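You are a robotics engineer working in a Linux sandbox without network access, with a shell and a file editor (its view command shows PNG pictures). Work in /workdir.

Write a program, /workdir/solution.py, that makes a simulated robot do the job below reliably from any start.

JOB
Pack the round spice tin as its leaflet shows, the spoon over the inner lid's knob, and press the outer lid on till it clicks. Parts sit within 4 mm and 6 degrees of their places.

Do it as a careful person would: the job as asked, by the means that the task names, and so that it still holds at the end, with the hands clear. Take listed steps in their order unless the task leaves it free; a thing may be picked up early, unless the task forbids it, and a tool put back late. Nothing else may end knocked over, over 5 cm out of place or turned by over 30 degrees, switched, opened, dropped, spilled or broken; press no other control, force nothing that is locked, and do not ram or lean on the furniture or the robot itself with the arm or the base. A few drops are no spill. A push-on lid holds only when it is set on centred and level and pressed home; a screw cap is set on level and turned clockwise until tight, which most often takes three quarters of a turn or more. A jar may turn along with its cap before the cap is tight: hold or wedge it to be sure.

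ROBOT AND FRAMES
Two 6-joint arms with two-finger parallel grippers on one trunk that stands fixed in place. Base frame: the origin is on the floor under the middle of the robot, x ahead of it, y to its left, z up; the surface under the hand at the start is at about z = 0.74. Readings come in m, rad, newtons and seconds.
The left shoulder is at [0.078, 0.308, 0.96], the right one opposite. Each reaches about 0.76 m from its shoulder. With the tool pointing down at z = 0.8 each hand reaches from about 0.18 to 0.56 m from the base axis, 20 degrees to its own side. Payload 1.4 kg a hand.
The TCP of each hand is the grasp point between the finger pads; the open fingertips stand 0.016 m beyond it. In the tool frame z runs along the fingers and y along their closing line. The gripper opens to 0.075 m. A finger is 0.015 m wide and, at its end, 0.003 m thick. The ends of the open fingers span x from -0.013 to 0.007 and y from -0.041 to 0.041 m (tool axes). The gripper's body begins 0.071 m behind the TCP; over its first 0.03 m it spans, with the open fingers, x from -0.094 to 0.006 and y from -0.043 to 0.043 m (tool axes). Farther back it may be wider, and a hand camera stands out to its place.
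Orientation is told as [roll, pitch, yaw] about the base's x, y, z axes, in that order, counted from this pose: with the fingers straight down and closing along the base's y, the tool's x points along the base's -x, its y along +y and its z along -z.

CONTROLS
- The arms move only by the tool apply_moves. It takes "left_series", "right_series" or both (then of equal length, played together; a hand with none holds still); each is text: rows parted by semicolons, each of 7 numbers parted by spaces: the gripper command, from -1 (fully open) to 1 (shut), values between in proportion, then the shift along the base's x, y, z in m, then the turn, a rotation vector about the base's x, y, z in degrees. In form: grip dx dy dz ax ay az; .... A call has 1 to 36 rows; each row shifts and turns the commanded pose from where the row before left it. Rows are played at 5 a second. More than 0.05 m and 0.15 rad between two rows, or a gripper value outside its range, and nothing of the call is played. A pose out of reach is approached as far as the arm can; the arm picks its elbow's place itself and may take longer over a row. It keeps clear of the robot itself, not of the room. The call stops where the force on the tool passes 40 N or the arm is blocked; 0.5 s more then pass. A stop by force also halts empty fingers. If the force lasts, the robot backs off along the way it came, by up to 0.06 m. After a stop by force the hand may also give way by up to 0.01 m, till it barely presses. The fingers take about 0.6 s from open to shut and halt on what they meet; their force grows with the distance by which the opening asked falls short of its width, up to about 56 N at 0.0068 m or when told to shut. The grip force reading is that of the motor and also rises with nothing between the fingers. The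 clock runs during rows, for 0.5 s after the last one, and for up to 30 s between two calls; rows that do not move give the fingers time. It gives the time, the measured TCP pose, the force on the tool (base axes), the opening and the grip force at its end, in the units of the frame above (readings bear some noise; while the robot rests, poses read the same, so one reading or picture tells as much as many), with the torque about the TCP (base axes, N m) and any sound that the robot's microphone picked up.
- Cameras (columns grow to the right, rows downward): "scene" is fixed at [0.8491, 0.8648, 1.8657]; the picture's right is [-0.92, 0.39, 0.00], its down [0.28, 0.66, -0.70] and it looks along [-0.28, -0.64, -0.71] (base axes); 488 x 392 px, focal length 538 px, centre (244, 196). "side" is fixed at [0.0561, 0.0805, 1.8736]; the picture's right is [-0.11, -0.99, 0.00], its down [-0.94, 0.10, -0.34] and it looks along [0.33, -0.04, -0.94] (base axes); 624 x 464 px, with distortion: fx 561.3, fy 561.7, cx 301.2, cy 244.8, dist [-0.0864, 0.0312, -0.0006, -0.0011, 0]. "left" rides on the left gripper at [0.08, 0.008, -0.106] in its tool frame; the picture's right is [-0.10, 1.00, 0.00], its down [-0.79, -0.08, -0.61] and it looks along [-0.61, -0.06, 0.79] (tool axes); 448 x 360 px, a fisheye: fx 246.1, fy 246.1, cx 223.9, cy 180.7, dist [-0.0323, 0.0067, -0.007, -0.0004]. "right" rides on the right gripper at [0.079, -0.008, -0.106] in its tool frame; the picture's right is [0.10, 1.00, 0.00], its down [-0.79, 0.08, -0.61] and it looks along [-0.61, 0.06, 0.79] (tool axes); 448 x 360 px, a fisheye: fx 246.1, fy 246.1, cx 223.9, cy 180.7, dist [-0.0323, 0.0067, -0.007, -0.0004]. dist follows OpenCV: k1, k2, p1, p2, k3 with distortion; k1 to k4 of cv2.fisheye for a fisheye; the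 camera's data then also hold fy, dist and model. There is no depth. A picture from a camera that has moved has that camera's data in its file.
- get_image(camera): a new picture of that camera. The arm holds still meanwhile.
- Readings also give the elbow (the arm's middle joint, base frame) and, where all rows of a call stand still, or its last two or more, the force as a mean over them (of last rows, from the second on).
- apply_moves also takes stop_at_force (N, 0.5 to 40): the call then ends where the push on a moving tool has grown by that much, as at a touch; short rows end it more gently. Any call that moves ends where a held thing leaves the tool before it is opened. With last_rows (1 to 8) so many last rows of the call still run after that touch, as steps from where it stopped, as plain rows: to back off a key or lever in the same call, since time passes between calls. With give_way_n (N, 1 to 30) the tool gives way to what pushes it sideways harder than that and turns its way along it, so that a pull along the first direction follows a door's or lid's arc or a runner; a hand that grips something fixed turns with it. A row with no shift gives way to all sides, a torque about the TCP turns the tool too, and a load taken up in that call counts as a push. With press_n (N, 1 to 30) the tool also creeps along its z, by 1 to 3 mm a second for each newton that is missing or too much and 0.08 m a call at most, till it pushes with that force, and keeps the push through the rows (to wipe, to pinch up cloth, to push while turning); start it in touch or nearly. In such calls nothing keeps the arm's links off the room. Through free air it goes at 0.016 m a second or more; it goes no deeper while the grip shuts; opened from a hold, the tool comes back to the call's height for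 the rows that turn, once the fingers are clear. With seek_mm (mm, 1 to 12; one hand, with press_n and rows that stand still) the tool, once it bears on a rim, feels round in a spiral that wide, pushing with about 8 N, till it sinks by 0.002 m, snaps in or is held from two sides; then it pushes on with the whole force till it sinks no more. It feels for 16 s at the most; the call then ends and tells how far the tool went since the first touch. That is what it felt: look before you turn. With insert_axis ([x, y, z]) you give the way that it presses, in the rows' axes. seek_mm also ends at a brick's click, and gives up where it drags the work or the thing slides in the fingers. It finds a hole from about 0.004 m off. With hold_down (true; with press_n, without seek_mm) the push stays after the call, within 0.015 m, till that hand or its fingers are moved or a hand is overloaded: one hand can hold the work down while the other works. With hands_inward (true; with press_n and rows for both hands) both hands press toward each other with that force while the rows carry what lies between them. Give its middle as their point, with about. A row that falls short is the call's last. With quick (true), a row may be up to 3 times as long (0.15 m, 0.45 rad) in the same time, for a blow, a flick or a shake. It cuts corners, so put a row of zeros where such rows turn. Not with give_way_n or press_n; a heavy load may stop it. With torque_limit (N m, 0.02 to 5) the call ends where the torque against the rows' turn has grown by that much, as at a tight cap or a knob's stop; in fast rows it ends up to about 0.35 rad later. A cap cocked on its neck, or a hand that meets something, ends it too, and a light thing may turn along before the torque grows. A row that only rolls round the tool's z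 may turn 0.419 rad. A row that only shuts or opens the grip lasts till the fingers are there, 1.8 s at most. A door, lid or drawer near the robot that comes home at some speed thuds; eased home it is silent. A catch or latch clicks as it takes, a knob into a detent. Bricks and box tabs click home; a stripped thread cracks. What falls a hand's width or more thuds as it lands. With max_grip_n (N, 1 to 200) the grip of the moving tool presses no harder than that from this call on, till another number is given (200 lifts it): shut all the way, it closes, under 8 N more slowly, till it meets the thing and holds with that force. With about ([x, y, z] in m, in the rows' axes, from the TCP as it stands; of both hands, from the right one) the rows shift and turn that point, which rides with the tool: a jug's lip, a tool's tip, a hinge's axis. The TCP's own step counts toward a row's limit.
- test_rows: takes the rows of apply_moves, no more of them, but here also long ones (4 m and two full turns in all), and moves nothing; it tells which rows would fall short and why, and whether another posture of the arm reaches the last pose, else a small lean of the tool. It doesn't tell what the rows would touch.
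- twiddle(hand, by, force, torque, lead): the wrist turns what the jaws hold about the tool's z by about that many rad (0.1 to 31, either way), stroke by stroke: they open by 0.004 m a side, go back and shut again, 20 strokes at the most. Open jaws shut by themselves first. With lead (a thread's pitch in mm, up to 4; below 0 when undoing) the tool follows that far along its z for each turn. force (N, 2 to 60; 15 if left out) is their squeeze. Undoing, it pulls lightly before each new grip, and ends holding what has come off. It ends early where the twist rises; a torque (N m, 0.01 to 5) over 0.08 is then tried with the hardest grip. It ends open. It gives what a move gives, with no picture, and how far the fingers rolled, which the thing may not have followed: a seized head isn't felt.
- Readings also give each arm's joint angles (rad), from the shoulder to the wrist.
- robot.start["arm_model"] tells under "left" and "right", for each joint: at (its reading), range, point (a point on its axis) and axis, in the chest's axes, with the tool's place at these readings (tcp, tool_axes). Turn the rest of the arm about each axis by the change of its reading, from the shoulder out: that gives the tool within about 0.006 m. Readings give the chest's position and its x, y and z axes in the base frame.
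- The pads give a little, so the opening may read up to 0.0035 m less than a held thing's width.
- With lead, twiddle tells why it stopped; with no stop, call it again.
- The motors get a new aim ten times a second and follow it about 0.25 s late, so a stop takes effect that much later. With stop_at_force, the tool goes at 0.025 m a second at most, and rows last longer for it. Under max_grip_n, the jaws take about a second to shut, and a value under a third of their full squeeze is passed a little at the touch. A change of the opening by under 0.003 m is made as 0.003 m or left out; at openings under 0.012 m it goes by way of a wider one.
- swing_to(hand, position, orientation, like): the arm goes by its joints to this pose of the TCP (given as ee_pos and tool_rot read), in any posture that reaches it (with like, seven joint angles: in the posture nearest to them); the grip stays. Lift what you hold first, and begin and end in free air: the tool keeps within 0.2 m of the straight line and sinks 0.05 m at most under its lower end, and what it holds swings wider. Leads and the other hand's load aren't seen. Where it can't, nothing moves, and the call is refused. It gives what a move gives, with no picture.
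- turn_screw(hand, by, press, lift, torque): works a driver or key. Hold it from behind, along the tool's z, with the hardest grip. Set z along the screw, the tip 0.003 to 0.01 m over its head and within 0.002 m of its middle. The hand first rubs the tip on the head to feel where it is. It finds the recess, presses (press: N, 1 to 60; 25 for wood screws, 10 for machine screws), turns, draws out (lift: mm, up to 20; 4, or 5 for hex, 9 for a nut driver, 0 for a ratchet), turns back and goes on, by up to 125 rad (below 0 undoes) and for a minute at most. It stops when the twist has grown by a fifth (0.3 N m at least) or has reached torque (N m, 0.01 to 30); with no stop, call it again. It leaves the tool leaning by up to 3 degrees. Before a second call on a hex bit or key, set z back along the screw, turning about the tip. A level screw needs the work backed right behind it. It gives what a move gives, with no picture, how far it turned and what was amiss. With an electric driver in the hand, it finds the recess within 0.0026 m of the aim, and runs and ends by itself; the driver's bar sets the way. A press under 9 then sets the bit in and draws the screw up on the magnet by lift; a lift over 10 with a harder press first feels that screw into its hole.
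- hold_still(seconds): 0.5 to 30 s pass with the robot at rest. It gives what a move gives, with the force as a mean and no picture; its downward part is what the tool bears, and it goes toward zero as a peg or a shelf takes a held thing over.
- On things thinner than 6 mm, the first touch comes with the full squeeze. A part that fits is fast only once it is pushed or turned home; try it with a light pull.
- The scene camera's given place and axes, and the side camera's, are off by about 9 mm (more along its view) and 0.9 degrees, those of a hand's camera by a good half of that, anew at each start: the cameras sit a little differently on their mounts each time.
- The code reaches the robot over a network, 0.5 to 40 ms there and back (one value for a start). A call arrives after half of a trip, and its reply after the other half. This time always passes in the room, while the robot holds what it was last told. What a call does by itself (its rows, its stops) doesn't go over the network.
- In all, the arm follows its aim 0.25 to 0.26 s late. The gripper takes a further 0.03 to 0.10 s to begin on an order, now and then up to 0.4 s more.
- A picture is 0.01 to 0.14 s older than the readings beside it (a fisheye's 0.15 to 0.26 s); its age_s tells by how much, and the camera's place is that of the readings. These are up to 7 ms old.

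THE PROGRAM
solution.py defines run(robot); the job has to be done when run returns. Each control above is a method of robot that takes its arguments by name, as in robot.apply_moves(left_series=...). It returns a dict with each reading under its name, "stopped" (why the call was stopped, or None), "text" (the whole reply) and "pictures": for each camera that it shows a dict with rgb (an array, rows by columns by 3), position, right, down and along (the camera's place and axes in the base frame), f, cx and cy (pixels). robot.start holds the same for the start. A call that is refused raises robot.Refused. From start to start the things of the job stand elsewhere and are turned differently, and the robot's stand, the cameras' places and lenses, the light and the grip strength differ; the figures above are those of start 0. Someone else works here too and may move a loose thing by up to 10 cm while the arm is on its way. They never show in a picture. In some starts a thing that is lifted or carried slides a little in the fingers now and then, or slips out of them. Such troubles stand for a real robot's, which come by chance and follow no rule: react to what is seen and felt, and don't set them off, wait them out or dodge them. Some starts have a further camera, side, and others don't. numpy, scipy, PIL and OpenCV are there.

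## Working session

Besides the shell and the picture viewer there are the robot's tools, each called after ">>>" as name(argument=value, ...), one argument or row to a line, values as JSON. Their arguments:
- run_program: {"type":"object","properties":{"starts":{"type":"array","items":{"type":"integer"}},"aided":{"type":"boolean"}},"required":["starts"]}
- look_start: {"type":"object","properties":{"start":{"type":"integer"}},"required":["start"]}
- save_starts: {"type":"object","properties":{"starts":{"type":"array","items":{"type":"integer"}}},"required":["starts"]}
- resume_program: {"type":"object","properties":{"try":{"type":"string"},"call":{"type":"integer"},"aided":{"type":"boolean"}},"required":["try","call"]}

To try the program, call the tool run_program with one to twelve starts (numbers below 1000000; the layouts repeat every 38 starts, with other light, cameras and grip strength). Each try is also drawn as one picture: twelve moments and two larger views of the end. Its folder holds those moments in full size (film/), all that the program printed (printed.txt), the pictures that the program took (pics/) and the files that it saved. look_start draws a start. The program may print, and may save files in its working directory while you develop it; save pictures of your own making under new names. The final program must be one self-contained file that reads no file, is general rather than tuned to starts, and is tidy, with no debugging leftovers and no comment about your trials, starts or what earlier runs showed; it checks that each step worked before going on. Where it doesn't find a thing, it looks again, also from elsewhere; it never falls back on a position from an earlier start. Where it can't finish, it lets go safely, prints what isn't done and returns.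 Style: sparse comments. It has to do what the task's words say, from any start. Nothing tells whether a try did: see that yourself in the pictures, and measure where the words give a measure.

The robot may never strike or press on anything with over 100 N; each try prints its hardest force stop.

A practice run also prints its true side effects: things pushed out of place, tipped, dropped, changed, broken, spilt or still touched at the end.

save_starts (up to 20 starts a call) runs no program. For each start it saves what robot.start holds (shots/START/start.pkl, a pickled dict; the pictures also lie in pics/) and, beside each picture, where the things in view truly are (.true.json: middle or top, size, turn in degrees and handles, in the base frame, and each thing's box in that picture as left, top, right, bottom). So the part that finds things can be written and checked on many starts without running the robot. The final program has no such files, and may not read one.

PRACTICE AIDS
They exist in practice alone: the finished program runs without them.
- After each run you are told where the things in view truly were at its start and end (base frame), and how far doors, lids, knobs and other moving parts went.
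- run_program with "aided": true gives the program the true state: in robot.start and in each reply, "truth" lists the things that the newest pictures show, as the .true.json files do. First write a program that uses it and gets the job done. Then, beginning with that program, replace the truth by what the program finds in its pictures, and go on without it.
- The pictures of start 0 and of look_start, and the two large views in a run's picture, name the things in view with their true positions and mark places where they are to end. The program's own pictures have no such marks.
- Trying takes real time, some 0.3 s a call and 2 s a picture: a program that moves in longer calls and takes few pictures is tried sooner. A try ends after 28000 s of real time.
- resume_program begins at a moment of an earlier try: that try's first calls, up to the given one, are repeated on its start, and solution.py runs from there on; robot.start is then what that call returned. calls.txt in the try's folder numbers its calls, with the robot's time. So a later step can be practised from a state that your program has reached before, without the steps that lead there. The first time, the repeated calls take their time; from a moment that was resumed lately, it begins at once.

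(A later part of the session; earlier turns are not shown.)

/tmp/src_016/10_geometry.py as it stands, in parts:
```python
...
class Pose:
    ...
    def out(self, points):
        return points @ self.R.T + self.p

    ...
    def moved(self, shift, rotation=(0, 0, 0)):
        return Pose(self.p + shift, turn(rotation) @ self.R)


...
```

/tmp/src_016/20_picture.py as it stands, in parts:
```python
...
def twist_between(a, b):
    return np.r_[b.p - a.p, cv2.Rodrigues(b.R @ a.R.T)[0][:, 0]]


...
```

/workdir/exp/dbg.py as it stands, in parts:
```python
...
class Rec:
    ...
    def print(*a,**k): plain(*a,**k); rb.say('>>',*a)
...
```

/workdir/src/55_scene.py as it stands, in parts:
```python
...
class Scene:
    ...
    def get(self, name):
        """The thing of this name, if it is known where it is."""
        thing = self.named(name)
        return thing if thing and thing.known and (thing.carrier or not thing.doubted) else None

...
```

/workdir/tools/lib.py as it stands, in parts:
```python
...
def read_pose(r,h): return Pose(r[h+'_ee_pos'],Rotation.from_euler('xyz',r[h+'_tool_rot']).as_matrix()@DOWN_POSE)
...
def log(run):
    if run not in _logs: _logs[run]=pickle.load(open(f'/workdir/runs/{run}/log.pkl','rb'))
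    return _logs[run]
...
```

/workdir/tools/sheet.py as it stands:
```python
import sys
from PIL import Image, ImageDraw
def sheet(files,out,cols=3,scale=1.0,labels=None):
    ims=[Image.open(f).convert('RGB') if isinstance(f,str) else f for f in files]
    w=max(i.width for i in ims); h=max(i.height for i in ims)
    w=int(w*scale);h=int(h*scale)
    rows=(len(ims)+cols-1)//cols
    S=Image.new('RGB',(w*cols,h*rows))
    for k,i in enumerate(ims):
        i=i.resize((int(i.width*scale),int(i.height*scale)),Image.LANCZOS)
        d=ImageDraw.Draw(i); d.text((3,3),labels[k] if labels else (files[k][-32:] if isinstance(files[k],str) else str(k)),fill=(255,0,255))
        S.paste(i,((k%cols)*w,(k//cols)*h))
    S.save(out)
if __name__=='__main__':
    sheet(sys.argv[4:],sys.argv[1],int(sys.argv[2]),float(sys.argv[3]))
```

>>> run_program(
  starts=[1,9,17,24,29,33],
  aided=true,
)

```text
start 1: the program ran to its end; ended at 1453 s after 702 calls; force stops 0; side effects: none; picture: runs/017_start1/film.png
truly, at the start (base frame, m): round spice tin middle [0.446, -0.192, 0.768], turned -78.0 degrees; salt cup middle [0.359, 0.143, 0.761], turned 87.0 degrees; turmeric cup middle [0.328, 0.033, 0.761], turned 90.0 degrees; chilli cup middle [0.571, 0.195, 0.761], turned 98.0 degrees; fenugreek cup middle [0.563, 0.003, 0.761], turned 47.0 degrees; cumin cup middle [0.463, 0.144, 0.761], turned -113.0 degrees; coriander cup middle [0.434, 0.054, 0.761], turned 69.0 degrees; pepper cup middle [0.284, -0.249, 0.761], turned 23.0 degrees; flat inner lid middle [0.397, -0.468, 0.751], turned -90.0 degrees; brass spice spoon middle [0.229, -0.14, 0.747], turned -13.0 degrees; deep outer lid middle [0.606, -0.438, 0.765], turned -3.0 degrees; upright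 skewer middle [0.525, 0.465, 0.82], turned -90.0 degrees; three-armed handle middle [0.587, 0.34, 0.756], turned -90.0 degrees; upright skewer middle [0.595, 0.465, 0.82], turned -90.0 degrees; skewer peg board middle [0.595, 0.465, 0.751], turned -90.0 degrees; upright skewer middle [0.665, 0.465, 0.82], turned -90.0 degrees
truly, at the end (base frame, m): round spice tin middle [0.446, -0.192, 0.768], turned -78.0 degrees; salt cup middle [0.447, -0.191, 0.765], turned 32.0 degrees; turmeric cup middle [0.393, -0.17, 0.765], turned 8.0 degrees; chilli cup middle [0.402, -0.228, 0.765], turned 2.0 degrees; fenugreek cup middle [0.454, -0.249, 0.765], turned 68.0 degrees; cumin cup middle [0.5, -0.213, 0.765], turned 84.0 degrees; coriander cup middle [0.493, -0.155, 0.765], turned 53.0 degrees; pepper cup middle [0.437, -0.134, 0.765], turned 54.0 degrees; flat inner lid middle [0.447, -0.192, 0.797], turned -57.0 degrees; brass spice spoon middle [0.469, -0.174, 0.796], turned 39.0 degrees; deep outer lid middle [0.446, -0.192, 0.81], turned 89.0 degrees; upright skewer middle [0.525, 0.465, 0.82], turned -90.0 degrees; upright skewer middle [0.595, 0.465, 0.82], turned -90.0 degrees; three-armed handle middle [0.587, 0.34, 0.756], turned -90.0 degrees; skewer peg board middle [0.595, 0.465, 0.751], turned -90.0 degrees; upright skewer middle [0.665, 0.465, 0.82], turned -90.0 degrees
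salt: it slipped from the fingers
  fallen salt 38 n4 0.39 tilt 8 dir 0 err[ -2.2  -0.7   6.7] true tilt 0
  fallen salt 44 n3 0.46 tilt 3 dir 86 err[  0.1  -1.7   1.6] true tilt 0
chilli: it slipped from the fingers
DROP cumin tin 314 [-10.0  10.0  67.0] tilt 0
cumin: test
  fallen cumin 324 n4 0.49 tilt 3 dir 175 err[ -0.0  -0.2   0.2] true tilt 0
  fallen cumin 330 n3 0.52 tilt 2 dir -93 err[ -1.1   0.1   1.7] true tilt 0
DROP inner lid table 394 [-49.0 -267.0  11.0] tilt 0
inner lid: test
DROP inner lid tin 413 [-21.0   8.0  66.0] tilt 7
inner lid: test
  fallen inner lid 423 n4 0.66 tilt 6 dir -13 err[ -3.0   0.3  14.7] true tilt 7
  fallen inner lid 429 n3 0.66 tilt 6 dir -17 err[ -2.2   0.1  15.3] true tilt 7
DROP spoon table 520 [-100.0 228.0   7.0] tilt 0
spoon: test
DROP spoon tin 540 [ 33.0   8.0  56.0] tilt 0
spoon: test
  fallen spoon 550 n4 0.44 tilt 17 dir -51 err[ -0.5  -0.5   0.6] true tilt 0
  fallen spoon 556 n3 0.43 tilt 5 dir 137 err[  0.9  -0.9   1.3] true tilt 0
DROP outer lid table 627 [151.0 -244.0  25.0] tilt 0
outer lid: test
DROP outer lid tin 647 [-12.0  18.0  74.0] tilt 15
outer lid: test
  fallen outer lid 657 n4 0.60 tilt 14 dir 129 err[  2.9  -5.4  27.8] true tilt 15
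  fallen outer lid 663 n3 0.57 tilt 15 dir 124 err[  4.0  -6.8  28.4] true tilt 15
ERR inn 1.0 out 0.0 spo 0.9 sal 1.4 fen 0.6 chi 1.4 tur 1.1 pep 0.8 cor 1.8 cum 0.3 spoonyaw 0.6 z 46 49 45
tin moved 0 nudges 1 calls 703 pics 222 t 1453 cpu 190

start 9: the program ran to its end; ended at 2054 s after 1136 calls; force stops 0; side effects: none; picture: runs/017_start9/film.png
truly, at the start (base frame, m): round spice tin middle [0.475, -0.075, 0.768], turned -90.0 degrees; salt cup middle [0.334, 0.194, 0.761], turned 1.0 degrees; turmeric cup middle [0.305, -0.01, 0.761], turned -177.0 degrees; chilli cup middle [0.616, 0.078, 0.761], turned -71.0 degrees; fenugreek cup middle [0.51, 0.168, 0.761], turned -10.0 degrees; cumin cup middle [0.374, 0.099, 0.761], turned -109.0 degrees; coriander cup middle [0.7, 0.273, 0.761], turned 83.0 degrees; pepper cup middle [0.602, 0.301, 0.761], turned -8.0 degrees; flat inner lid middle [0.381, -0.31, 0.751], turned -93.0 degrees; brass spice spoon middle [0.345, -0.142, 0.747], turned 109.0 degrees; deep outer lid middle [0.615, -0.354, 0.765], turned -96.0 degrees; upright skewer middle [0.575, 0.565, 0.82], turned -90.0 degrees; three-armed handle middle [0.637, 0.44, 0.756], turned -90.0 degrees; upright skewer middle [0.645, 0.565, 0.82], turned -90.0 degrees
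truly, at the end (base frame, m): round spice tin middle [0.48, -0.071, 0.768], turned -90.0 degrees; salt cup middle [0.481, -0.07, 0.765], turned -2.0 degrees; turmeric cup middle [0.422, -0.058, 0.765], turned 86.0 degrees; chilli cup middle [0.441, -0.113, 0.765], turned -97.0 degrees; fenugreek cup middle [0.501, -0.126, 0.765], turned -151.0 degrees; cumin cup middle [0.538, -0.083, 0.765], turned -177.0 degrees; coriander cup middle [0.521, -0.027, 0.765], turned 49.0 degrees; pepper cup middle [0.462, -0.015, 0.765], turned 1.0 degrees; flat inner lid middle [0.481, -0.071, 0.797], turned -76.0 degrees; brass spice spoon middle [0.501, -0.049, 0.796], turned 49.0 degrees; deep outer lid middle [0.48, -0.071, 0.81], turned -41.0 degrees; upright skewer middle [0.575, 0.565, 0.82], turned -90.0 degrees; three-armed handle middle [0.637, 0.44, 0.756], turned -90.0 degrees; upright skewer middle [0.645, 0.565, 0.82], turned -90.0 degrees
chilli: it slipped from the fingers
pepper: it slipped from the fingers
coriander: it does not go in
salt: the fingers did not get around it
salt: the right arm was stopped on its way (out of reach)
DROP inner lid table 851 [-101.0 -237.0  11.0] tilt 0
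inner lid: test
DROP inner lid tin 870 [ -6.0  -8.0  64.0] tilt 5
inner lid: test
  fallen inner lid 880 n4 0.58 tilt 3 dir 34 err[ -0.6  -1.1  10.2] true tilt 5
  fallen inner lid 886 n3 0.59 tilt 5 dir 62 err[ -2.9  -0.5  10.4] true tilt 5
DROP spoon table 946 [-131.0 -72.0   7.0] tilt 0
spoon: test
DROP spoon tin 968 [ 17.0  20.0  68.0] tilt 21
spoon: test
  fallen spoon 978 n4 0.48 tilt 20 dir 50 err[ -0.4   0.2  24.9] true tilt 21
  fallen spoon 985 n3 0.44 tilt 19 dir 40 err[ -0.9  -1.5  25.0] true tilt 21
DROP outer lid table 1053 [137.0 -281.0  25.0] tilt 0
outer lid: test
DROP outer lid tin 1072 [-26.0   0.0  74.0] tilt 16
outer lid: test
  fallen outer lid 1082 n4 0.57 tilt 15 dir -176 err[  5.3  -0.2  34.0] true tilt 16
  fallen outer lid 1088 n3 0.60 tilt 17 dir 178 err[  7.1  -1.2  37.0] true tilt 16
ERR inn 1.0 out 0.0 spo 2.4 sal 1.4 fen 3.0 chi 1.2 tur 1.6 pep 0.9 cor 2.4 cum 1.2 spoonyaw 0.9 z 46 49 45
tin moved 6 nudges 23 calls 1137 pics 262 t 2054 cpu 161

start 17: the program did not end by itself; ended at 823 s after 420 calls; force stops 0; side effects: none; picture: runs/017_start17/film.png
truly, at the start (base frame, m): round spice tin middle [0.488, -0.072, 0.768], turned -96.0 degrees; salt cup middle [0.332, 0.231, 0.761], turned 16.0 degrees; turmeric cup middle [0.302, 0.132, 0.761], turned 76.0 degrees; chilli cup middle [0.676, 0.249, 0.761], turned -140.0 degrees; fenugreek cup middle [0.655, 0.089, 0.761], turned 80.0 degrees; cumin cup middle [0.486, 0.243, 0.761], turned 12.0 degrees; coriander cup middle [0.529, 0.124, 0.761], turned -163.0 degrees; pepper cup middle [0.426, 0.148, 0.761], turned -34.0 degrees; flat inner lid middle [0.39, -0.336, 0.751], turned -93.0 degrees; brass spice spoon middle [0.642, -0.125, 0.747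], turned 99.0 degrees; deep outer lid middle [0.608, -0.316, 0.765], turned -84.0 degrees; upright skewer middle [0.625, 0.565, 0.82], turned -90.0 degrees
truly, at the end (base frame, m): round spice tin middle [0.488, -0.072, 0.768], turned -96.0 degrees; salt cup middle [0.489, -0.074, 0.765], turned -80.0 degrees; turmeric cup middle [0.433, -0.061, 0.765], turned -12.0 degrees; chilli cup middle [0.449, -0.116, 0.765], turned -144.0 degrees; fenugreek cup middle [0.508, -0.126, 0.765], turned 107.0 degrees; cumin cup middle [0.547, -0.084, 0.765], turned -117.0 degrees; coriander cup middle [0.527, -0.029, 0.765], turned 145.0 degrees; pepper cup middle [0.469, -0.017, 0.765], turned 1.0 degrees; flat inner lid middle [0.446, -0.017, 0.807], turned -58.0 degrees; brass spice spoon middle [0.642, -0.125, 0.747], turned 99.0 degrees; deep outer lid middle [0.608, -0.316, 0.765], turned -84.0 degrees; upright skewer middle [0.625, 0.565, 0.82], turned -90.0 degrees; spice tin leaflet middle [0.859, -0.009, 0.873], turned -99.0 degrees
salt: it slipped from the fingers
salt: it slipped from the fingers
DROP chilli tin 153 [ -3.0  -1.0  62.0] tilt 39
chilli: test
  fallen chilli 163 n4 0.50 tilt 48 dir 177 err[  1.9   1.4   1.8] true tilt 39
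  fallen chilli 169 n3 0.56 tilt 40 dir -179 err[  1.2   2.9   0.3] true tilt 39
DROP inner lid table 387 [-100.0 -265.0  11.0] tilt 0
inner lid: test
DROP inner lid tin 407 [-42.0  55.0  67.0] tilt 0
inner lid: test
  fallen inner lid 417 n4 0.62 tilt 1 dir -175 err[ -1.1   0.9  -0.6] true tilt 0

start 24: the program ran to its end; ended at 1526 s after 741 calls; force stops 0; side effects: none; picture: runs/017_start24/film.png
truly, at the start (base frame, m): round spice tin middle [0.325, -0.098, 0.768], turned 91.0 degrees; salt cup middle [0.316, 0.068, 0.761], turned 1.0 degrees; turmeric cup middle [0.575, 0.041, 0.761], turned -40.0 degrees; chilli cup middle [0.468, 0.278, 0.761], turned 154.0 degrees; fenugreek cup middle [0.63, 0.274, 0.761], turned -65.0 degrees; cumin cup middle [0.506, 0.147, 0.761], turned -97.0 degrees; coriander cup middle [0.257, 0.272, 0.761], turned 107.0 degrees; pepper cup middle [0.329, 0.155, 0.761], turned 29.0 degrees; flat inner lid middle [0.3, -0.33, 0.751], turned -85.0 degrees; brass spice spoon middle [0.519, -0.057, 0.747], turned 8.0 degrees; deep outer lid middle [0.516, -0.317, 0.765], turned -86.0 degrees; upright skewer middle [0.525, 0.565, 0.82], turned -90.0 degrees; three-armed handle middle [0.587, 0.44, 0.756], turned -90.0 degrees; upright skewer middle [0.595, 0.565, 0.82], turned -90.0 degrees; skewer peg board middle [0.595, 0.565, 0.751], turned -90.0 degrees; spice tin leaflet middle [0.744, -0.005, 0.873], turned -94.0 degrees
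truly, at the end (base frame, m): round spice tin middle [0.325, -0.098, 0.768], turned 92.0 degrees; salt cup middle [0.327, -0.098, 0.765], turned -24.0 degrees; turmeric cup middle [0.266, -0.096, 0.765], turned -174.0 degrees; chilli cup middle [0.294, -0.147, 0.765], turned -17.0 degrees; fenugreek cup middle [0.352, -0.149, 0.765], turned -59.0 degrees; cumin cup middle [0.383, -0.101, 0.765], turned 146.0 degrees; coriander cup middle [0.356, -0.049, 0.765], turned 68.0 degrees; pepper cup middle [0.298, -0.047, 0.765], turned 76.0 degrees; flat inner lid middle [0.326, -0.099, 0.797], turned -46.0 degrees; brass spice spoon middle [0.338, -0.073, 0.796], turned 65.0 degrees; deep outer lid middle [0.325, -0.098, 0.81], turned -71.0 degrees; upright skewer middle [0.525, 0.565, 0.82], turned -90.0 degrees; three-armed handle middle [0.587, 0.44, 0.756], turned -90.0 degrees; upright skewer middle [0.595, 0.565, 0.82], turned -90.0 degrees; skewer peg board middle [0.595, 0.565, 0.751], turned -90.0 degrees
DROP chilli tin 132 [ 59.0  16.0  31.0] tilt 87
chilli: test
  fallen chilli 142 n4 0.43 tilt 85 dir 14 err[  1.4   0.9  -0.5] true tilt 87
  fallen chilli 148 n3 0.43 tilt 100 dir -168 err[  5.6   1.5   0.9] true tilt 87
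DROP inner lid table 401 [-26.0 -232.0  11.0] tilt 0
inner lid: test
DROP inner lid tin 420 [  2.0 -65.0  67.0] tilt 0
inner lid: test
  fallen inner lid 430 n4 0.67 tilt 0 dir -50 err[  0.3   0.5   1.1] true tilt 0
  fallen inner lid 436 n3 0.67 tilt 1 dir -158 err[ -0.5  -0.3   1.3] true tilt 0
DROP spoon table 502 [187.0  35.0   7.0] tilt 0
spoon: test
DROP spoon tin 521 [ 36.0  44.0  60.0] tilt 6
spoon: test
  fallen spoon 531 n4 0.36 tilt 45 dir -168 err[-99.5 -56.1  -0.3] true tilt 6
  fallen spoon 537 n3 0.22 tilt 51 dir 175 err[-97.8  -3.1   7.8] true tilt 6
spoon: not found: spoon
  fallen spoon 603 n4 0.34 tilt 5 dir 152 err[ -0.8   1.5   7.5] true tilt 6
  fallen spoon 609 n3 0.32 tilt 14 dir -151 err[  0.2   1.4   2.5] true tilt 6
DROP outer lid table 660 [197.0 -220.0  25.0] tilt 0
outer lid: test
DROP outer lid tin 681 [-26.0  12.0  73.0] tilt 16
outer lid: test
  fallen outer lid 691 n4 0.59 tilt 16 dir 157 err[  4.8  -2.5  35.4] true tilt 16
  fallen outer lid 697 n3 0.54 tilt 16 dir 151 err[  5.5  -3.7  35.3] true tilt 16
ERR inn 1.4 out 0.0 spo 1.3 sal 2.0 fen 0.3 chi 0.0 tur 1.1 pep 0.3 cor 0.0 cum 0.7 spoonyaw 7.3 z 46 49 45
499 !! None ['heard: thud']
tin moved 0 nudges 3 calls 742 pics 240 t 1526 cpu 193

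start 29: the program ran to its end; ended at 1032 s after 451 calls; force stops 0; side effects: none; picture: runs/017_start29/film.png
truly, at the start (base frame, m): round spice tin middle [0.518, -0.069, 0.768], turned -92.0 degrees; salt cup middle [0.609, 0.212, 0.761], turned -111.0 degrees; turmeric cup middle [0.318, 0.238, 0.761], turned 43.0 degrees; chilli cup middle [0.456, 0.109, 0.761], turned 84.0 degrees; fenugreek cup middle [0.621, 0.096, 0.761], turned -81.0 degrees; cumin cup middle [0.279, 0.101, 0.761], turned -49.0 degrees; coriander cup middle [0.438, 0.236, 0.761], turned 97.0 degrees; pepper cup middle [0.375, 0.04, 0.761], turned 77.0 degrees; flat inner lid middle [0.351, -0.3, 0.751], turned -95.0 degrees; brass spice spoon middle [0.31, -0.079, 0.747], turned -110.0 degrees; deep outer lid middle [0.575, -0.294, 0.765], turned 1.0 degrees
truly, at the end (base frame, m): round spice tin middle [0.518, -0.07, 0.768], turned -92.0 degrees; salt cup middle [0.519, -0.069, 0.765], turned -140.0 degrees; turmeric cup middle [0.461, -0.057, 0.765], turned -109.0 degrees; chilli cup middle [0.479, -0.111, 0.765], turned 72.0 degrees; fenugreek cup middle [0.534, -0.125, 0.765], turned -26.0 degrees; cumin cup middle [0.575, -0.083, 0.765], turned -137.0 degrees; coriander cup middle [0.559, -0.026, 0.765], turned 56.0 degrees; pepper cup middle [0.502, -0.014, 0.765], turned 123.0 degrees; flat inner lid middle [0.537, -0.12, 0.807], turned -68.0 degrees; brass spice spoon middle [0.31, -0.079, 0.747], turned -110.0 degrees; deep outer lid middle [0.575, -0.294, 0.765], turned 1.0 degrees; upright skewer middle [0.575, 0.565, 0.82], turned -90.0 degrees; three-armed handle middle [0.637, 0.44, 0.756], turned -90.0 degrees; upright skewer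 middle [0.645, 0.565, 0.82], turned -90.0 degrees
DROP turmeric tin 168 [ 32.0 -32.0  67.0] tilt 0
turmeric: test
  fallen turmeric 178 n4 0.57 tilt 6 dir -76 err[  0.4  -1.0  -0.2] true tilt 0
  fallen turmeric 184 n3 0.61 tilt 2 dir 52 err[ -0.4  -1.2   0.9] true tilt 0
DROP inner lid table 347 [-169.0 -230.0  11.0] tilt 0
inner lid: test
DROP inner lid tin 366 [ 19.0 -50.0  67.0] tilt 0
inner lid: test
  fallen inner lid 376 n4 0.62 tilt 1 dir 177 err[ -0.2  -0.8   0.7] true tilt 0
inner lid: the right arm was stopped on its way (None)
  fallen inner lid 387 n4 0.53 tilt 1 dir -20 err[  0.2   0.4   0.7] true tilt 0
inner lid: the right arm was stopped on its way (None)
  fallen inner lid 400 n4 0.60 tilt 1 dir 8 err[ -0.5  -0.7   0.4] true tilt 0
inner lid: the right arm was stopped on its way (None)
  fallen inner lid 409 n4 0.62 tilt 1 dir 177 err[ -0.2  -0.8   0.7] true tilt 0
inner lid: the right arm was stopped on its way (None)
  fallen inner lid 420 n4 0.62 tilt 1 dir 144 err[ -1.3  -0.4   0.5] true tilt 0
inner lid: the right arm was stopped on its way (None)
  fallen inner lid 433 n4 0.54 tilt 1 dir 96 err[  0.1  -0.0   1.1] true tilt 0
inner lid: the right arm was stopped on its way (None)
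  fallen inner lid 446 n4 0.61 tilt 0 dir 102 err[ -0.6  -0.7   1.6] true tilt 0
inner lid: the right arm was stopped on its way (None)
Traceback (most recent call last):
  File "solution.py", line 2028, in run
    try: J=rb.job=Packing(rb); main(J,rb) if 'main' in globals() else (J.run(),J.withdraw(),J.left_to_do() and print('LEFT',J.left_to_do()))
                               ~~~~^^^^^^
  File "solution.py", line 2052, in main
    try: J.run()
         ~~~~~^^
  File "solution.py", line 1935, in run
    self.see_to(name)
    ~~~~~~~~~~~^^^^^^
  File "solution.py", line 1928, in see_to
    raise GaveUp(f"the {name} could not be put in its place")
<run_path>.GaveUp: the inner lid could not be put in its place

ERR inn 53.5 out 231.1 spo 199.0 sal 1.4 fen 0.8 chi 1.4 tur 0.7 pep 0.8 cor 2.2 cum 0.7 spoonyaw -156.7 z 56 0 0
tin moved 1 nudges 1 calls 452 pics 152 t 1032 cpu 192

start 33: the program ran to its end; ended at 1300 s after 649 calls; force stops 0; side effects: none; picture: runs/017_start33/film.png
truly, at the start (base frame, m): round spice tin middle [0.367, -0.066, 0.768], turned -79.0 degrees; salt cup middle [0.306, 0.177, 0.761], turned 11.0 degrees; turmeric cup middle [0.2, 0.022, 0.761], turned 147.0 degrees; chilli cup middle [0.193, 0.266, 0.761], turned 54.0 degrees; fenugreek cup middle [0.527, 0.171, 0.761], turned -56.0 degrees; cumin cup middle [0.365, 0.273, 0.761], turned 126.0 degrees; coriander cup middle [0.549, -0.069, 0.761], turned -159.0 degrees; pepper cup middle [0.222, 0.121, 0.761], turned 103.0 degrees; flat inner lid middle [0.232, -0.308, 0.751], turned -84.0 degrees; brass spice spoon middle [0.417, 0.107, 0.747], turned -150.0 degrees; deep outer lid middle [0.467, -0.328, 0.765], turned 66.0 degrees; spice tin leaflet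 middle [0.711, -0.071, 0.873], turned -88.0 degrees
truly, at the end (base frame, m): round spice tin middle [0.367, -0.066, 0.768], turned -79.0 degrees; salt cup middle [0.367, -0.066, 0.765], turned -6.0 degrees; turmeric cup middle [0.311, -0.062, 0.765], turned 116.0 degrees; chilli cup middle [0.336, -0.116, 0.765], turned 29.0 degrees; fenugreek cup middle [0.394, -0.119, 0.765], turned -8.0 degrees; cumin cup middle [0.425, -0.068, 0.765], turned -13.0 degrees; coriander cup middle [0.398, -0.017, 0.765], turned 144.0 degrees; pepper cup middle [0.34, -0.014, 0.765], turned -151.0 degrees; flat inner lid middle [0.366, -0.068, 0.797], turned 10.0 degrees; brass spice spoon middle [0.381, -0.042, 0.796], turned 58.0 degrees; deep outer lid middle [0.367, -0.066, 0.81], turned 105.0 degrees; upright skewer middle [0.475, 0.565, 0.82], turned -90.0 degrees; three-armed handle middle [0.537, 0.44, 0.756], turned -90.0 degrees; upright skewer middle [0.545, 0.565, 0.82], turned -90.0 degrees; skewer peg board middle [0.545, 0.565, 0.751], turned -90.0 degrees; upright skewer middle [0.615, 0.565, 0.82], turned -90.0 degrees
chilli: the left arm was stopped on its way (out of reach)
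DROP coriander tin 223 [-10.0 -60.0  67.0] tilt 0
coriander: test
  fallen coriander 233 n4 0.57 tilt 2 dir -101 err[ -0.0   0.1  -0.2] true tilt 0
  fallen coriander 239 n3 0.56 tilt 2 dir -13 err[ -0.4   0.9  -0.3] true tilt 0
DROP inner lid table 371 [-94.0 -240.0  11.0] tilt 0
inner lid: test
DROP inner lid tin 390 [ 51.0  34.0  67.0] tilt 0
inner lid: test
  fallen inner lid 400 n4 0.69 tilt 1 dir -109 err[ -0.3  -0.3   0.8] true tilt 0
  fallen inner lid 406 n3 0.64 tilt 2 dir -28 err[  0.1   0.2  -0.2] true tilt 0
DROP spoon table 481 [-88.0 168.0   7.0] tilt 0
spoon: test
DROP spoon tin 502 [ 69.0  21.0  61.0] tilt 7
spoon: test
  fallen spoon 512 n4 0.53 tilt 2 dir 113 err[ -1.0  -1.0   6.3] true tilt 7
  fallen spoon 518 n3 0.48 tilt 4 dir -124 err[ -1.2  -0.6   5.0] true tilt 7
DROP outer lid table 568 [ 87.0 -261.0  25.0] tilt 0
outer lid: test
DROP outer lid tin 588 [  0.0   0.0  71.0] tilt 0
outer lid: test
  fallen outer lid 598 n4 0.62 tilt 2 dir -66 err[  1.0   1.0   0.2] true tilt 0
  fallen outer lid 604 n3 0.63 tilt 1 dir 140 err[  0.5  -0.2   0.9] true tilt 0
ERR inn 2.2 out 0.0 spo 1.1 sal 0.0 fen 1.5 chi 1.2 tur 2.4 pep 0.6 cor 0.3 cum 0.6 spoonyaw 0.6 z 46 49 45
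tin moved 0 nudges 2 calls 650 pics 202 t 1300 cpu 159
```

```bash
cd /workdir; cat tools/tr.sh; tail -3 runs/017_start17/calls.txt; tail -5 runs/017_start17/printed.txt; ls runs/017_start17; echo; grep -n -E 'NUDGE|>>|PLAN' runs/017_start9/trace.txt | cut -d: -f2- | cut -c1-110 | head -70
```

```text
#!/bin/bash
# tr.sh RUN from to [nomv]
awk -v a=$2 -v b=$3 '$1+0>=a && $1+0<=b && $1 ~ /^[0-9]+$/' /workdir/runs/$1/trace.txt | { if [ -n "$4" ]; then grep -v '   mv '; else cat; fi; } | cut -c1-175
418 816.3 s get_image
419 823.0 s apply_moves
420 823.1 s get_image
DROP inner lid table 387 [-100.0 -265.0  11.0] tilt 0
inner lid: test
DROP inner lid tin 407 [-42.0  55.0  67.0] tilt 0
inner lid: test
  fallen inner lid 417 n4 0.62 tilt 1 dir -175 err[ -1.1   0.9  -0.6] true tilt 0
calls.txt
film
film.png
pics
printed.txt
solution.py

 15 PLAN salt right cost 3.2 pitch 30 turned 61 yaw 29 x 0.000 spot None
 49 PLAN fenugreek left cost 9.0 pitch 8 turned -17 yaw -32 x 0.000 spot [0.31943138 0.193      0.74      ]
 67 PLAN fenugreek right cost 5.8 pitch 25 turned 62 yaw -59 x 0.000 spot None
 98 PLAN chilli left cost 10.5 pitch 35 turned -22 yaw -42 x 0.000 spot [0.31943138 0.193      0.74      ]
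107 >> chilli: it slipped from the fingers
113 PLAN chilli left cost 11.1 pitch 35 turned -26 yaw -42 x 0.000 spot [0.31943138 0.193      0.74      ]
130 PLAN chilli right cost 4.8 pitch 25 turned 62 yaw 36 x 0.000 spot None
168 PLAN turmeric right cost 3.2 pitch 0 turned 60 yaw -37 x 0.000 spot None
195 NUDGE chilli [ -2.4  -1.7  -0.3]
207 NUDGE chilli [ -2.6  -1.4  -0.3]
218 NUDGE chilli [ -2.8  -1.9  -0.3]
228 NUDGE chilli [ -1.3  -2.6  -0.3]
238 NUDGE chilli [ -1.7  -1.9  -0.3]
248 PLAN pepper left cost 8.0 pitch 25 turned 10 yaw -49 x 0.000 spot [ 0.31943138 -0.002       0.74      ]
257 >> pepper: it slipped from the fingers
263 NUDGE chilli [ -1.3  -2.3  -0.4]
282 NUDGE chilli [ -4.0  -2.6  -0.4]
300 NUDGE chilli [ -5.3  -3.5  -0.5]
318 NUDGE chilli [ -4.1  -2.4  -0.6]
336 NUDGE fenugreek [ -6.2  -0.0   0.0]
354 PLAN pepper left cost 8.1 pitch 25 turned -4 yaw -49 x 0.000 spot [ 0.31943138 -0.002       0.74      ]
372 PLAN pepper right cost 4.2 pitch 15 turned 49 yaw 95 x 0.000 spot None
407 NUDGE salt [ -6.2  -5.4  -0.4]
424 NUDGE fenugreek [ -7.3  -2.0  -0.1]
442 NUDGE salt [ -3.2  -2.0  -0.2]
460 NUDGE salt [  2.8   2.0   0.0]
478 PLAN coriander left cost 12.4 pitch 45 turned -23 yaw -49 x 0.000 spot [ 0.31943138 -0.002       0.74     
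496 PLAN coriander right cost 3.7 pitch 25 turned 49 yaw 30 x 0.000 spot None
613 >> coriander: it does not go in
623 NUDGE salt [-13.1  -7.3  -0.1]
641 NUDGE salt [  2.9   2.2  -0.0]
659 NUDGE salt [-17.6 -10.6  -0.0]
677 NUDGE salt [  3.9   0.8   0.0]
695 NUDGE salt [-11.4  -6.0   0.1]
713 PLAN salt right cost 10.9 pitch 15 turned 79 yaw 59 x 0.000 spot None
722 >> salt: the fingers did not get around it
723 >> salt: the right arm was stopped on its way (out of reach)
725 NUDGE salt [ -4.7  -2.3  -0.1]
742 NUDGE pepper [  3.2  -0.0  -0.4]
757 PLAN coriander right cost 4.0 pitch 25 turned 19 yaw 31 x 0.000 spot None
783 PLAN cumin right cost 8.6 pitch 25 turned 52 yaw -16 x 0.000 spot None
811 NUDGE fenugreek [  5.7   3.3  -0.1]
824 NUDGE coriander [  1.3  -2.8  -0.3]
836 PLAN inner lid right cost 1.5 pitch 15 turned -2 yaw 29 x 0.000 spot None
850 >> DROP inner lid table 851 [-101.0 -237.0  11.0] tilt 0
850 >> inner lid: test
856 PLAN inner lid right cost 1.5 pitch 15 turned -2 yaw 29 x 0.000 spot None
869 >> DROP inner lid tin 870 [ -6.0  -8.0  64.0] tilt 5
869 >> inner lid: test
879 >>   fallen inner lid 880 n4 0.58 tilt 3 dir 34 err[ -0.6  -1.1  10.2] true tilt 5
885 >>   fallen inner lid 886 n3 0.59 tilt 5 dir 62 err[ -2.9  -0.5  10.4] true tilt 5
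904 PLAN inner lid right cost 1.5 pitch 15 turned -8 yaw 29 x 0.000 spot None
929 PLAN spoon right cost 9.0 pitch 15 turned 0 yaw 48 x 0.024 spot None
945 >> DROP spoon table 946 [-131.0 -72.0   7.0] tilt 0
945 >> spoon: test
951 PLAN spoon right cost 8.7 pitch 15 turned 0 yaw 48 x 0.024 spot None
967 >> DROP spoon tin 968 [ 17.0  20.0  68.0] tilt 21
967 >> spoon: test
977 >>   fallen spoon 978 n4 0.48 tilt 20 dir 50 err[ -0.4   0.2  24.9] true tilt 21
984 >>   fallen spoon 985 n3 0.44 tilt 19 dir 40 err[ -0.9  -1.5  25.0] true tilt 21
1002 PLAN spoon right cost 7.5 pitch 15 turned 0 yaw 48 x 0.024 spot None
1040 PLAN outer lid right cost 3.4 pitch 30 turned -6 yaw 29 x 0.000 spot None
1052 >> DROP outer lid table 1053 [137.0 -281.0  25.0] tilt 0
1052 >> outer lid: test
1058 PLAN outer lid right cost 3.4 pitch 30 turned -6 yaw 29 x 0.000 spot None
1071 >> DROP outer lid tin 1072 [-26.0   0.0  74.0] tilt 16
1071 >> outer lid: test
1081 >>   fallen outer lid 1082 n4 0.57 tilt 15 dir -176 err[  5.3  -0.2  34.0] true tilt 16
1087 >>   fallen outer lid 1088 n3 0.60 tilt 17 dir 178 err[  7.1  -1.2  37.0] true tilt 16
1104 PLAN outer lid right cost 0.9 pitch 15 turned 3 yaw 29 x 0.000 spot None
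```

```bash
cd /workdir; tools/tr.sh 017_start9 150 302 | cut -c1-150; cat tools/show.py
```

```text
150   mv settle miss [ -3.2   1.2  -1.5] z 49 Fz -1.9
151   mv settle miss [  0.2   1.1  -0.9] z 50 Fz -0.1
152   mv settle miss [  0.9   1.1  -0.4] z 50 Fz -1.7
153   mv settle miss [  1.4   0.8   0.2] z 51 Fz -0.7
154 r align<pass_edge        chill est[-37.6 -41.4  50.8] m0.88/0.97 tilt0.2 err[ -0.6  -1.4   1.8] t0 F[ -0.8   1.0  -0.7] w54.4 0.2s 
155   mv settle miss [  1.2  -0.5   1.1] z 52 Fz -0.6
156   mv settle miss [  1.0  -0.2   1.0] z 51 Fz -0.4
157   mv settle miss [  1.1   0.2   1.1] z 52 Fz -0.4
158   mv settle miss [  1.2   0.1   1.1] z 52 Fz -0.4
159 r align<pass_edge        chill est[-37.1 -42.3  52.3] m0.88/0.97 tilt0.2 err[ -1.1  -1.3   1.3] t0 F[ -0.8   0.5  -0.4] w54.4 0.2s 
160   mv pass_edg miss [  1.4  -0.0  -0.4] z 33 Fz -0.4
161   mv land miss [ -0.3   0.1  -1.2] z 7 Fz -0.8
162 r land                   chill est[-39.1 -43.2   7.7] m0.55/0.76 tilt0.1 err[ -1.1  -1.2   1.7] t0 F[ -0.1   0.1  -0.8] w54.4 0.2s 
163   mv land miss [  1.8  -0.1   1.5] z 5 Fz 1.7
164   mv land miss [  1.7   0.0   1.2] z 5 Fz 2.7
165   mv land miss [  1.9   0.1   1.4] z 5 Fz 1.2
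167   mv release miss [  2.1   0.3   4.7] z 99 Fz -0.3
168 r release                chill est[-36.7 -42.0   4.5] m0.95/0.95 err[ -0.7  -1.0   0.5] t0 F[  0.0  -0.2  -0.3] w60.4 0.2s 
168 PLAN turmeric right cost 3.2 pitch 0 turned 60 yaw -37 x 0.000 spot None
170   mv travel miss [  0.3  -0.3  -1.4] z 89 Fz -0.2
171 r check<take<fetch       turme est[-170.7  64.5   0.4] m1.00/0.84 err[ -0.7  -0.5   0.4] t0 F[ -1.4  -2.5  -0.2] w75.0 0.2s 
172   mv take miss [ -0.3   0.1  -3.5] z 46 Fz 0.3
173 r check<take<fetch       turme est[-170.7  64.5   0.4] m1.00/0.83 err[ -0.7  -0.5   0.4] t0 F[  0.9   0.1   0.3] w75.0 0.2s 
174   mv take miss [ -1.0   0.2  -1.6] z 33 Fz 1.1
176   mv take miss [  0.8  -1.4  -0.8] z 71 Fz -1.6
177 r take<fetch             turme est[-169.4  65.4  71.1] m1.00/0.80 tilt0.6 err[ -0.4   0.4   0.1] t0 F[ -1.1  -0.4  -1.6] w54.8 0.3s 
178   mv travel miss [ -1.7  -2.4  -3.9] z 64 Fz 0.3
179 r                        turme est[-56.9   7.9  63.7] m0.82/0.76 tilt0.7 err[  0.1  -1.1  -0.3] t1 F[ -0.2   0.7   0.3] w54.8 0.3s 
180   mv settle miss [  3.2   0.7  -0.4] z 60 Fz 0.0
181   mv settle miss [  0.5   0.5   0.1] z 60 Fz -1.4
182 r align<pass_edge        turme est[-53.4  11.5  60.9] m0.97/0.86 tilt0.3 err[ -0.4  -0.5  -0.1] t1 F[ -0.2   0.3  -1.4] w54.8 0.2s 
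183   mv pass_edg miss [  1.3   1.4   2.5] z 53 Fz 0.1
184   mv settle miss [ -1.7  -1.0  -2.8] z 48 Fz -0.4
185   mv settle miss [  1.7  -0.5   2.6] z 53 Fz -1.2
186   mv settle miss [  1.7  -0.2   1.3] z 52 Fz -1.1
187   mv settle miss [  0.3  -0.2   0.4] z 51 Fz 0.2
188 r align<pass_edge        turme est[-56.4  12.9  51.1] m0.94/0.77 tilt0.3 err[ -0.4  -1.1  -0.9] t1 F[  2.7   1.1   0.2] w54.8 0.3s 
189   mv pass_edg miss [ -1.3   0.6  -1.1] z 32 Fz 0.0
190   mv land miss [ -0.0   1.3   0.8] z 9 Fz 1.0
191 r land                   turme est[-57.7  12.2   9.6] m0.88/0.85 tilt0.3 err[  0.3  -0.8  -0.4] t1 F[ -0.8  -0.4   1.0] w54.8 0.2s 
192   mv land miss [ -0.3   1.1  -0.6] z 3 Fz 1.2
194   mv release miss [  1.3  -0.0   2.1] z 93 Fz -0.1
195 r release                turme est[-58.1  12.8   4.4] m0.98/0.82 err[ -0.1  -0.2   0.4] t0 F[  0.2   0.2  -0.1] w60.7 0.2s 
195 NUDGE chilli [ -2.4  -1.7  -0.3]
197   mv travel miss [  0.1   0.2  -2.6] z 77 Fz -0.4
198 r nudge<nudge<tidy       chill est[-36.1 -41.5   4.2] m0.95/0.87 err[ -0.1  -0.5   0.2] t0 F[ -0.8  -0.1  -0.4] w21.7 0.3s 
199   mv settle miss [  1.8  -0.0   2.0] z 54 Fz 0.3
200   mv settle miss [  0.2  -0.1   1.8] z 41 Fz 0.6
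201   mv settle miss [  1.0  -0.2   0.2] z 40 Fz -0.5
203   mv settle miss [  1.4   1.1   1.7] z 41 Fz -0.3
204   mv settle miss [ -0.5   0.2  -0.6] z 39 Fz 0.7
206   mv nudge miss [  1.0   0.3   0.3] z 87 Fz -0.4
207 r nudge<nudge<tidy       chill est[-36.1 -41.9   4.2] m0.89/0.93 err[ -0.1   0.1   0.2] t0 F[ -0.5   0.6  -0.4] w21.7 0.3s 
207 NUDGE chilli [ -2.6  -1.4  -0.3]
209   mv travel miss [  2.8   0.3  -0.4] z 79 Fz 1.3
210 r nudge<nudge<tidy       chill est[-36.0 -41.8   4.2] m0.98/0.86 err[  0.0   0.2   0.2] t0 F[ -2.4  -1.3   1.3] w21.7 0.3s 
211   mv settle miss [  0.1   0.2  -1.0] z 51 Fz 0.7
212   mv settle miss [  0.2   0.2  -0.3] z 39 Fz -0.6
214   mv settle miss [  1.4   0.3   0.6] z 40 Fz -0.3
215   mv settle miss [ -0.1   0.4   0.6] z 40 Fz -0.4
217   mv nudge miss [  0.8   0.3   1.5] z 92 Fz -1.2
218 r nudge<nudge<tidy       chill est[-35.8 -41.4   4.2] m1.00/0.90 err[ -0.8  -0.4   0.2] t0 F[ -0.2   0.5  -1.2] w21.7 0.3s 
218 NUDGE chilli [ -2.8  -1.9  -0.3]
220   mv travel miss [  1.4  -0.2   1.8] z 82 Fz 0.8
221 r nudge<nudge<tidy       chill est[-35.7 -41.3   4.2] m0.98/0.87 err[ -0.7  -0.3   0.2] t0 F[ -1.9  -0.3   0.8] w21.7 0.3s 
222   mv settle miss [ -0.8  -0.5  -2.1] z 50 Fz 0.7
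223   mv settle miss [  0.2  -0.2  -0.9] z 39 Fz 0.8
225   mv settle miss [  0.4   0.3  -0.4] z 39 Fz -1.5
227   mv nudge miss [  1.5   0.2   0.0] z 90 Fz -1.1
228 r nudge<nudge<tidy       chill est[-37.4 -40.7   4.2] m0.90/0.92 err[ -0.4  -0.7   0.2] t0 F[ -0.1  -0.4  -1.1] w20.8 0.3s 
228 NUDGE chilli [ -1.3  -2.6  -0.3]
230   mv travel miss [ -1.1  -0.8  -1.3] z 78 Fz 0.6
231 r nudge<nudge<tidy       chill est[-37.3 -40.6   4.2] m0.92/0.91 err[ -0.3  -0.6   0.2] t0 F[ -0.6  -1.1   0.6] w20.8 0.3s 
232   mv settle miss [ -0.4  -0.6   1.9] z 54 Fz 0.2
233   mv settle miss [  0.2  -0.5   0.5] z 40 Fz -0.3
235   mv settle miss [  0.2   0.7   0.5] z 40 Fz -0.5
237   mv nudge miss [  0.9   0.1   1.3] z 92 Fz -0.4
238 r nudge<nudge<tidy       chill est[-36.9 -41.3   4.2] m0.93/0.90 err[ -0.9  -0.3   0.2] t0 F[  0.7   0.3  -0.4] w21.9 0.3s 
238 NUDGE chilli [ -1.7  -1.9  -0.3]
240   mv travel miss [  1.7  -1.7   1.5] z 81 Fz -0.4
241 r nudge<nudge<tidy       chill est[-36.9 -41.3   4.2] m0.95/0.90 err[ -0.9  -0.3   0.2] t0 F[ -0.9   0.0  -0.4] w21.9 0.3s 
242   mv settle miss [ -0.8  -0.1  -0.7] z 51 Fz 0.5
243   mv settle miss [ -1.2  -0.1  -1.0] z 39 Fz -0.5
245   mv settle miss [ -0.1   0.6  -1.0] z 39 Fz -0.9
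247   mv nudge miss [  0.1   0.4  -0.1] z 89 Fz -0.4
248 r nudge<nudge<tidy       chill est[-37.3 -40.9   4.3] m0.97/0.90 err[ -0.3   0.1   0.3] t0 F[  0.0   0.5  -0.4] w21.0 0.3s 
248 PLAN pepper left cost 8.0 pitch 25 turned 10 yaw -49 x 0.000 spot [ 0.31943138 -0.002       0.74      ]
250   mv travel miss [ -0.6   0.5  -2.9] z 221 Fz -0.9
251   mv travel miss [  2.1  -0.9   3.0] z 93 Fz 0.2
252 l check<take<fetch       peppe est[125.4 374.5   0.5] m0.98/-1.00 err[ -1.6  -1.5   0.5] t0 F[ -1.2  -0.1   0.2] w74.8 0.1s 
253   mv take miss [ -0.5   0.3   0.4] z 50 Fz 0.7
254 l check<take<fetch       peppe est[125.5 374.5   0.4] m0.92/-1.00 err[ -1.5  -1.5   0.4] t0 F[ -0.8  -0.1   0.7] w74.8 0.1s 
255   mv take miss [ -0.3   0.2  -0.8] z 34 Fz -0.3
257 !! stopped in row 10 (left hand): the held thing left the tool; the commanded pose is now the measured one ['stopped in row 10 (left hand): the he
257 >> pepper: it slipped from the fingers
258   mv free_han miss [ -1.9   0.1   1.1] z 119 Fz -0.3
260   mv travel miss [  1.3  -1.4  -1.8] z 115 Fz 0.4
261 l inspect<search_near<lo peppe est[125.1 335.6   0.6] m1.00/-1.00 err[ -1.9  -1.4   0.6] t0 F[  2.1  -1.1   0.4] w74.7 0.5s 
262   mv travel miss [  1.7  -0.6   0.4] z 117 Fz 0.8
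263 l inspect<search_near<lo peppe est[125.2 335.6   0.6] m1.00/-1.00 err[ -1.8  -1.4   0.6] t0 F[  1.8   0.6   0.8] w74.7 0.4s 
263 NUDGE chilli [ -1.3  -2.3  -0.4]
265   mv travel miss [ -2.1  -0.6   4.3] z 228 Fz -0.3
266   mv travel miss [  2.4  -0.8  -6.1] z 74 Fz 0.0
267 r nudge<nudge<tidy       chill est[-37.3 -40.9   4.3] m0.95/0.90 err[ -0.3   0.1   0.3] t0 F[ -1.3  -1.6   0.0] w21.0 0.3s 
268   mv settle miss [  5.1  -1.1   3.6] z 55 Fz -0.6
269   mv settle miss [  8.5  -1.0   5.1] z 57 Fz 0.4
270   mv settle miss [  6.3  -0.8   1.6] z 53 Fz 0.0
271   mv settle miss [  2.7  -1.0   2.4] z 54 Fz -0.6
272   mv settle miss [  2.2  -0.5  -5.2] z 35 Fz 0.1
273   mv settle miss [  2.3   0.1  -5.9] z 34 Fz -0.3
274   mv settle miss [  0.2   0.0  -4.5] z 35 Fz 0.1
276   mv settle miss [  4.1   0.6  -1.9] z 38 Fz 0.0
277   mv settle miss [  4.0  -0.5  -2.0] z 38 Fz -1.2
278   mv settle miss [  3.6  -0.5  -2.0] z 38 Fz -0.5
279   mv settle miss [  3.7  -0.5  -1.9] z 38 Fz -0.3
281   mv nudge miss [  3.6   0.3  -3.9] z 84 Fz 0.2
282 r nudge<nudge<tidy       chill est[-34.6 -40.7   4.3] m0.90/0.90 err[ -0.6  -0.7   0.3] t0 F[  0.7   0.5   0.2] w22.3 0.3s 
282 NUDGE chilli [ -4.0  -2.6  -0.4]
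284   mv travel miss [  0.9  -1.4  -5.8] z 74 Fz -0.2
285 r nudge<nudge<tidy       chill est[-34.6 -40.6   4.3] m0.92/0.86 err[ -0.6  -0.6   0.3] t0 F[  0.0  -0.6  -0.2] w22.3 0.3s 
286   mv settle miss [  5.0  -0.1  -4.4] z 47 Fz 0.3
287   mv settle miss [  6.2   0.0  -5.4] z 46 Fz 0.0
288   mv settle miss [  3.9   0.0  -2.9] z 49 Fz 0.2
289   mv settle miss [  4.1   0.2  -3.9] z 48 Fz -0.6
290   mv settle miss [  8.5   0.1   4.6] z 44 Fz -0.2
291   mv settle miss [  4.5  -0.1   2.1] z 42 Fz 0.3
292   mv settle miss [  5.3  -0.0   3.0] z 43 Fz -0.3
294   mv settle miss [ 11.0   0.7   3.0] z 43 Fz 0.4
295   mv settle miss [ 10.3   0.4   2.9] z 43 Fz 0.6
296   mv settle miss [  8.8   0.3   2.8] z 43 Fz 1.1
297   mv settle miss [  9.2   0.4   2.8] z 43 Fz 1.2
299   mv nudge miss [  2.6   0.3  -3.5] z 89 Fz -1.9
300 r nudge<nudge<tidy       chill est[-33.3 -39.8   4.4] m0.91/0.88 err[ -0.3   0.2   0.4] t0 F[  0.5  -0.1  -1.9] w22.1 0.3s 
300 NUDGE chilli [ -5.3  -3.5  -0.5]
302   mv travel miss [  1.5  -0.3  -4.4] z 76 Fz 0.7
"""show.py [-r raw] RUN:call,call ...  -> view/a.png (current code replayed on the stored state)"""
from lib import *
ims=[];labs=[]; raw='-r' in sys.argv
for a in sys.argv[1:]:
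    if a[0]=='-': continue
    run,calls=a.split(':'); SN=snaps(run)
    for c in calls.split(','):
        sn=next(s for s in SN if s['call']>=int(c)); S,arm=scene_of(run,sn); v=S.look(arm,'-s' in sys.argv); nm={c:n for n,c in S.spices.items()}
        ims.append(Image.fromarray(canvas(v.picture)) if raw else overlay(v)); labs.append(f"{run}:{sn['call']}")
        print(labs[-1],' '.join('%s %.2f/%.1f'%(nm.get(t,t.name)[:5],m,v.share[t]) for t,m in v.match.items()))
cols=2 if len(ims)<=4 else 3; sheet(ims,'/workdir/view/a.png',cols,.8 if cols==2 else .6,labs)
```

```bash
cd /workdir/tools; python3 - <<'E'
from lib import *
np.set_printoptions(precision=4)
L=log('017_start9')
for c in list(range(249,267)):
    r=L[c][2]
    if 'right_ee_pos' in r: print(c,L[c][0],list(L[c][1])[:1],r['right_ee_pos'],r['right_tool_rot'],r.get('stopped'))
# integrate commanded rows for the right hand and compare with the readings
import re
def integrate(L,h):
    P=read_pose(L[0][2],h); out=[]
    for c,(n,k,r) in enumerate(L):
        if n=='apply_moves' and h+'_series' in k:
            for row in k[h+'_series'].split(';'):
                v=np.array(row.split(),float); P=P.moved(v[1:4],np.radians(v[4:]))
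            if r['stopped'] or 'out of reach' in r['text']: P=read_pose(r,h)
            out.append((c,twist_between(P,read_pose(r,h))*1000))
    return out
o=integrate(L,'right')
for a,b in ((170,250),(263,350),(400,500),(730,800),(900,1100)): print(a,b,np.mean([t for c,t in o if a<=c<b],0).round(1))
print(L[723][2]['text'][-600:])
E
```

```text
249 apply_moves ['left_series'] [0.4375, -0.1218, 0.8464] [0.03, 0.039, 0.443] None
250 apply_moves ['right_series'] [0.2791, -0.3642, 0.9763] [0.017, 0.047, -0.112] None
251 apply_moves ['left_series'] [0.2792, -0.3644, 0.9765] [0.018, 0.045, -0.112] None
253 apply_moves ['left_series'] [0.2792, -0.3645, 0.9766] [0.018, 0.045, -0.112] None
255 apply_moves ['left_series'] [0.2795, -0.3647, 0.9766] [0.016, 0.045, -0.113] None
256 apply_moves ['left_series'] [0.2795, -0.3648, 0.9768] [0.016, 0.045, -0.113] None
257 apply_moves ['left_series'] [0.2803, -0.3642, 0.9769] [0.018, 0.042, -0.113] stopped in row 10 (left hand): the held thing left the tool; the commanded pose is now the measured one
258 apply_moves ['left_series'] [0.2802, -0.3642, 0.977] [0.017, 0.044, -0.112] None
259 apply_moves ['left_series'] [0.2802, -0.3642, 0.9769] [0.017, 0.044, -0.112] None
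260 apply_moves ['left_series'] [0.2802, -0.3642, 0.9769] [0.017, 0.044, -0.112] None
262 apply_moves ['left_series'] [0.2801, -0.3643, 0.9769] [0.017, 0.044, -0.112] None
264 apply_moves ['right_series'] [0.2801, -0.3643, 0.9769] [0.017, 0.044, -0.112] None
265 apply_moves ['left_series'] [0.2801, -0.3643, 0.9769] [0.017, 0.044, -0.112] None
266 apply_moves ['right_series'] [0.4419, -0.1176, 0.8305] [0.039, 0.066, 0.445] None
170 250 [  1.1   0.6  -3.5 -10.5  10.1   0.3]
263 350 [  4.5   1.6 -10.1 -10.6  14.3  -2.9]
400 500 [  4.2   2.2 -11.7 -12.1  14.8  -3.4]
730 800 [ -2.5  -2.5  -2.9  -6.6  20.5 -14.6]
900 1100 [ -4.1  -2.2  -2.6  -9.6  14.4 -17.3]
 -0.1072, 0.8569]
right_tool_rot: [-0.002, 0.147, -0.388]
right_wrist_force: [1.5, 0.5, 0.5]
right_ft_torque: [0.01, -0.02, 0.0]
right_grip_width: 0.0634
right_gripper_force: 0.0
right_joint angles: [0.339, 1.157, 0.0, 0.564, 1.532, 1.475, 0.721]
right_elbow: [0.3071, -0.213, 1.0659]
right hand out of reach, approached as far as the arm can: row 18 (row 18: joint 4 at its end (1 is at the shoulder); short by 0.007 m and 0.122 rad)
right joints allow a turn about the tool's z of: [1.222, 0.0]
chest position: [0.0002, -0.0001, 0.96]
chest axes: [[1.0, 0.0, 0.0], [0.0, 1.0, 0.0], [0.0, 0.0, 1.0]]
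```

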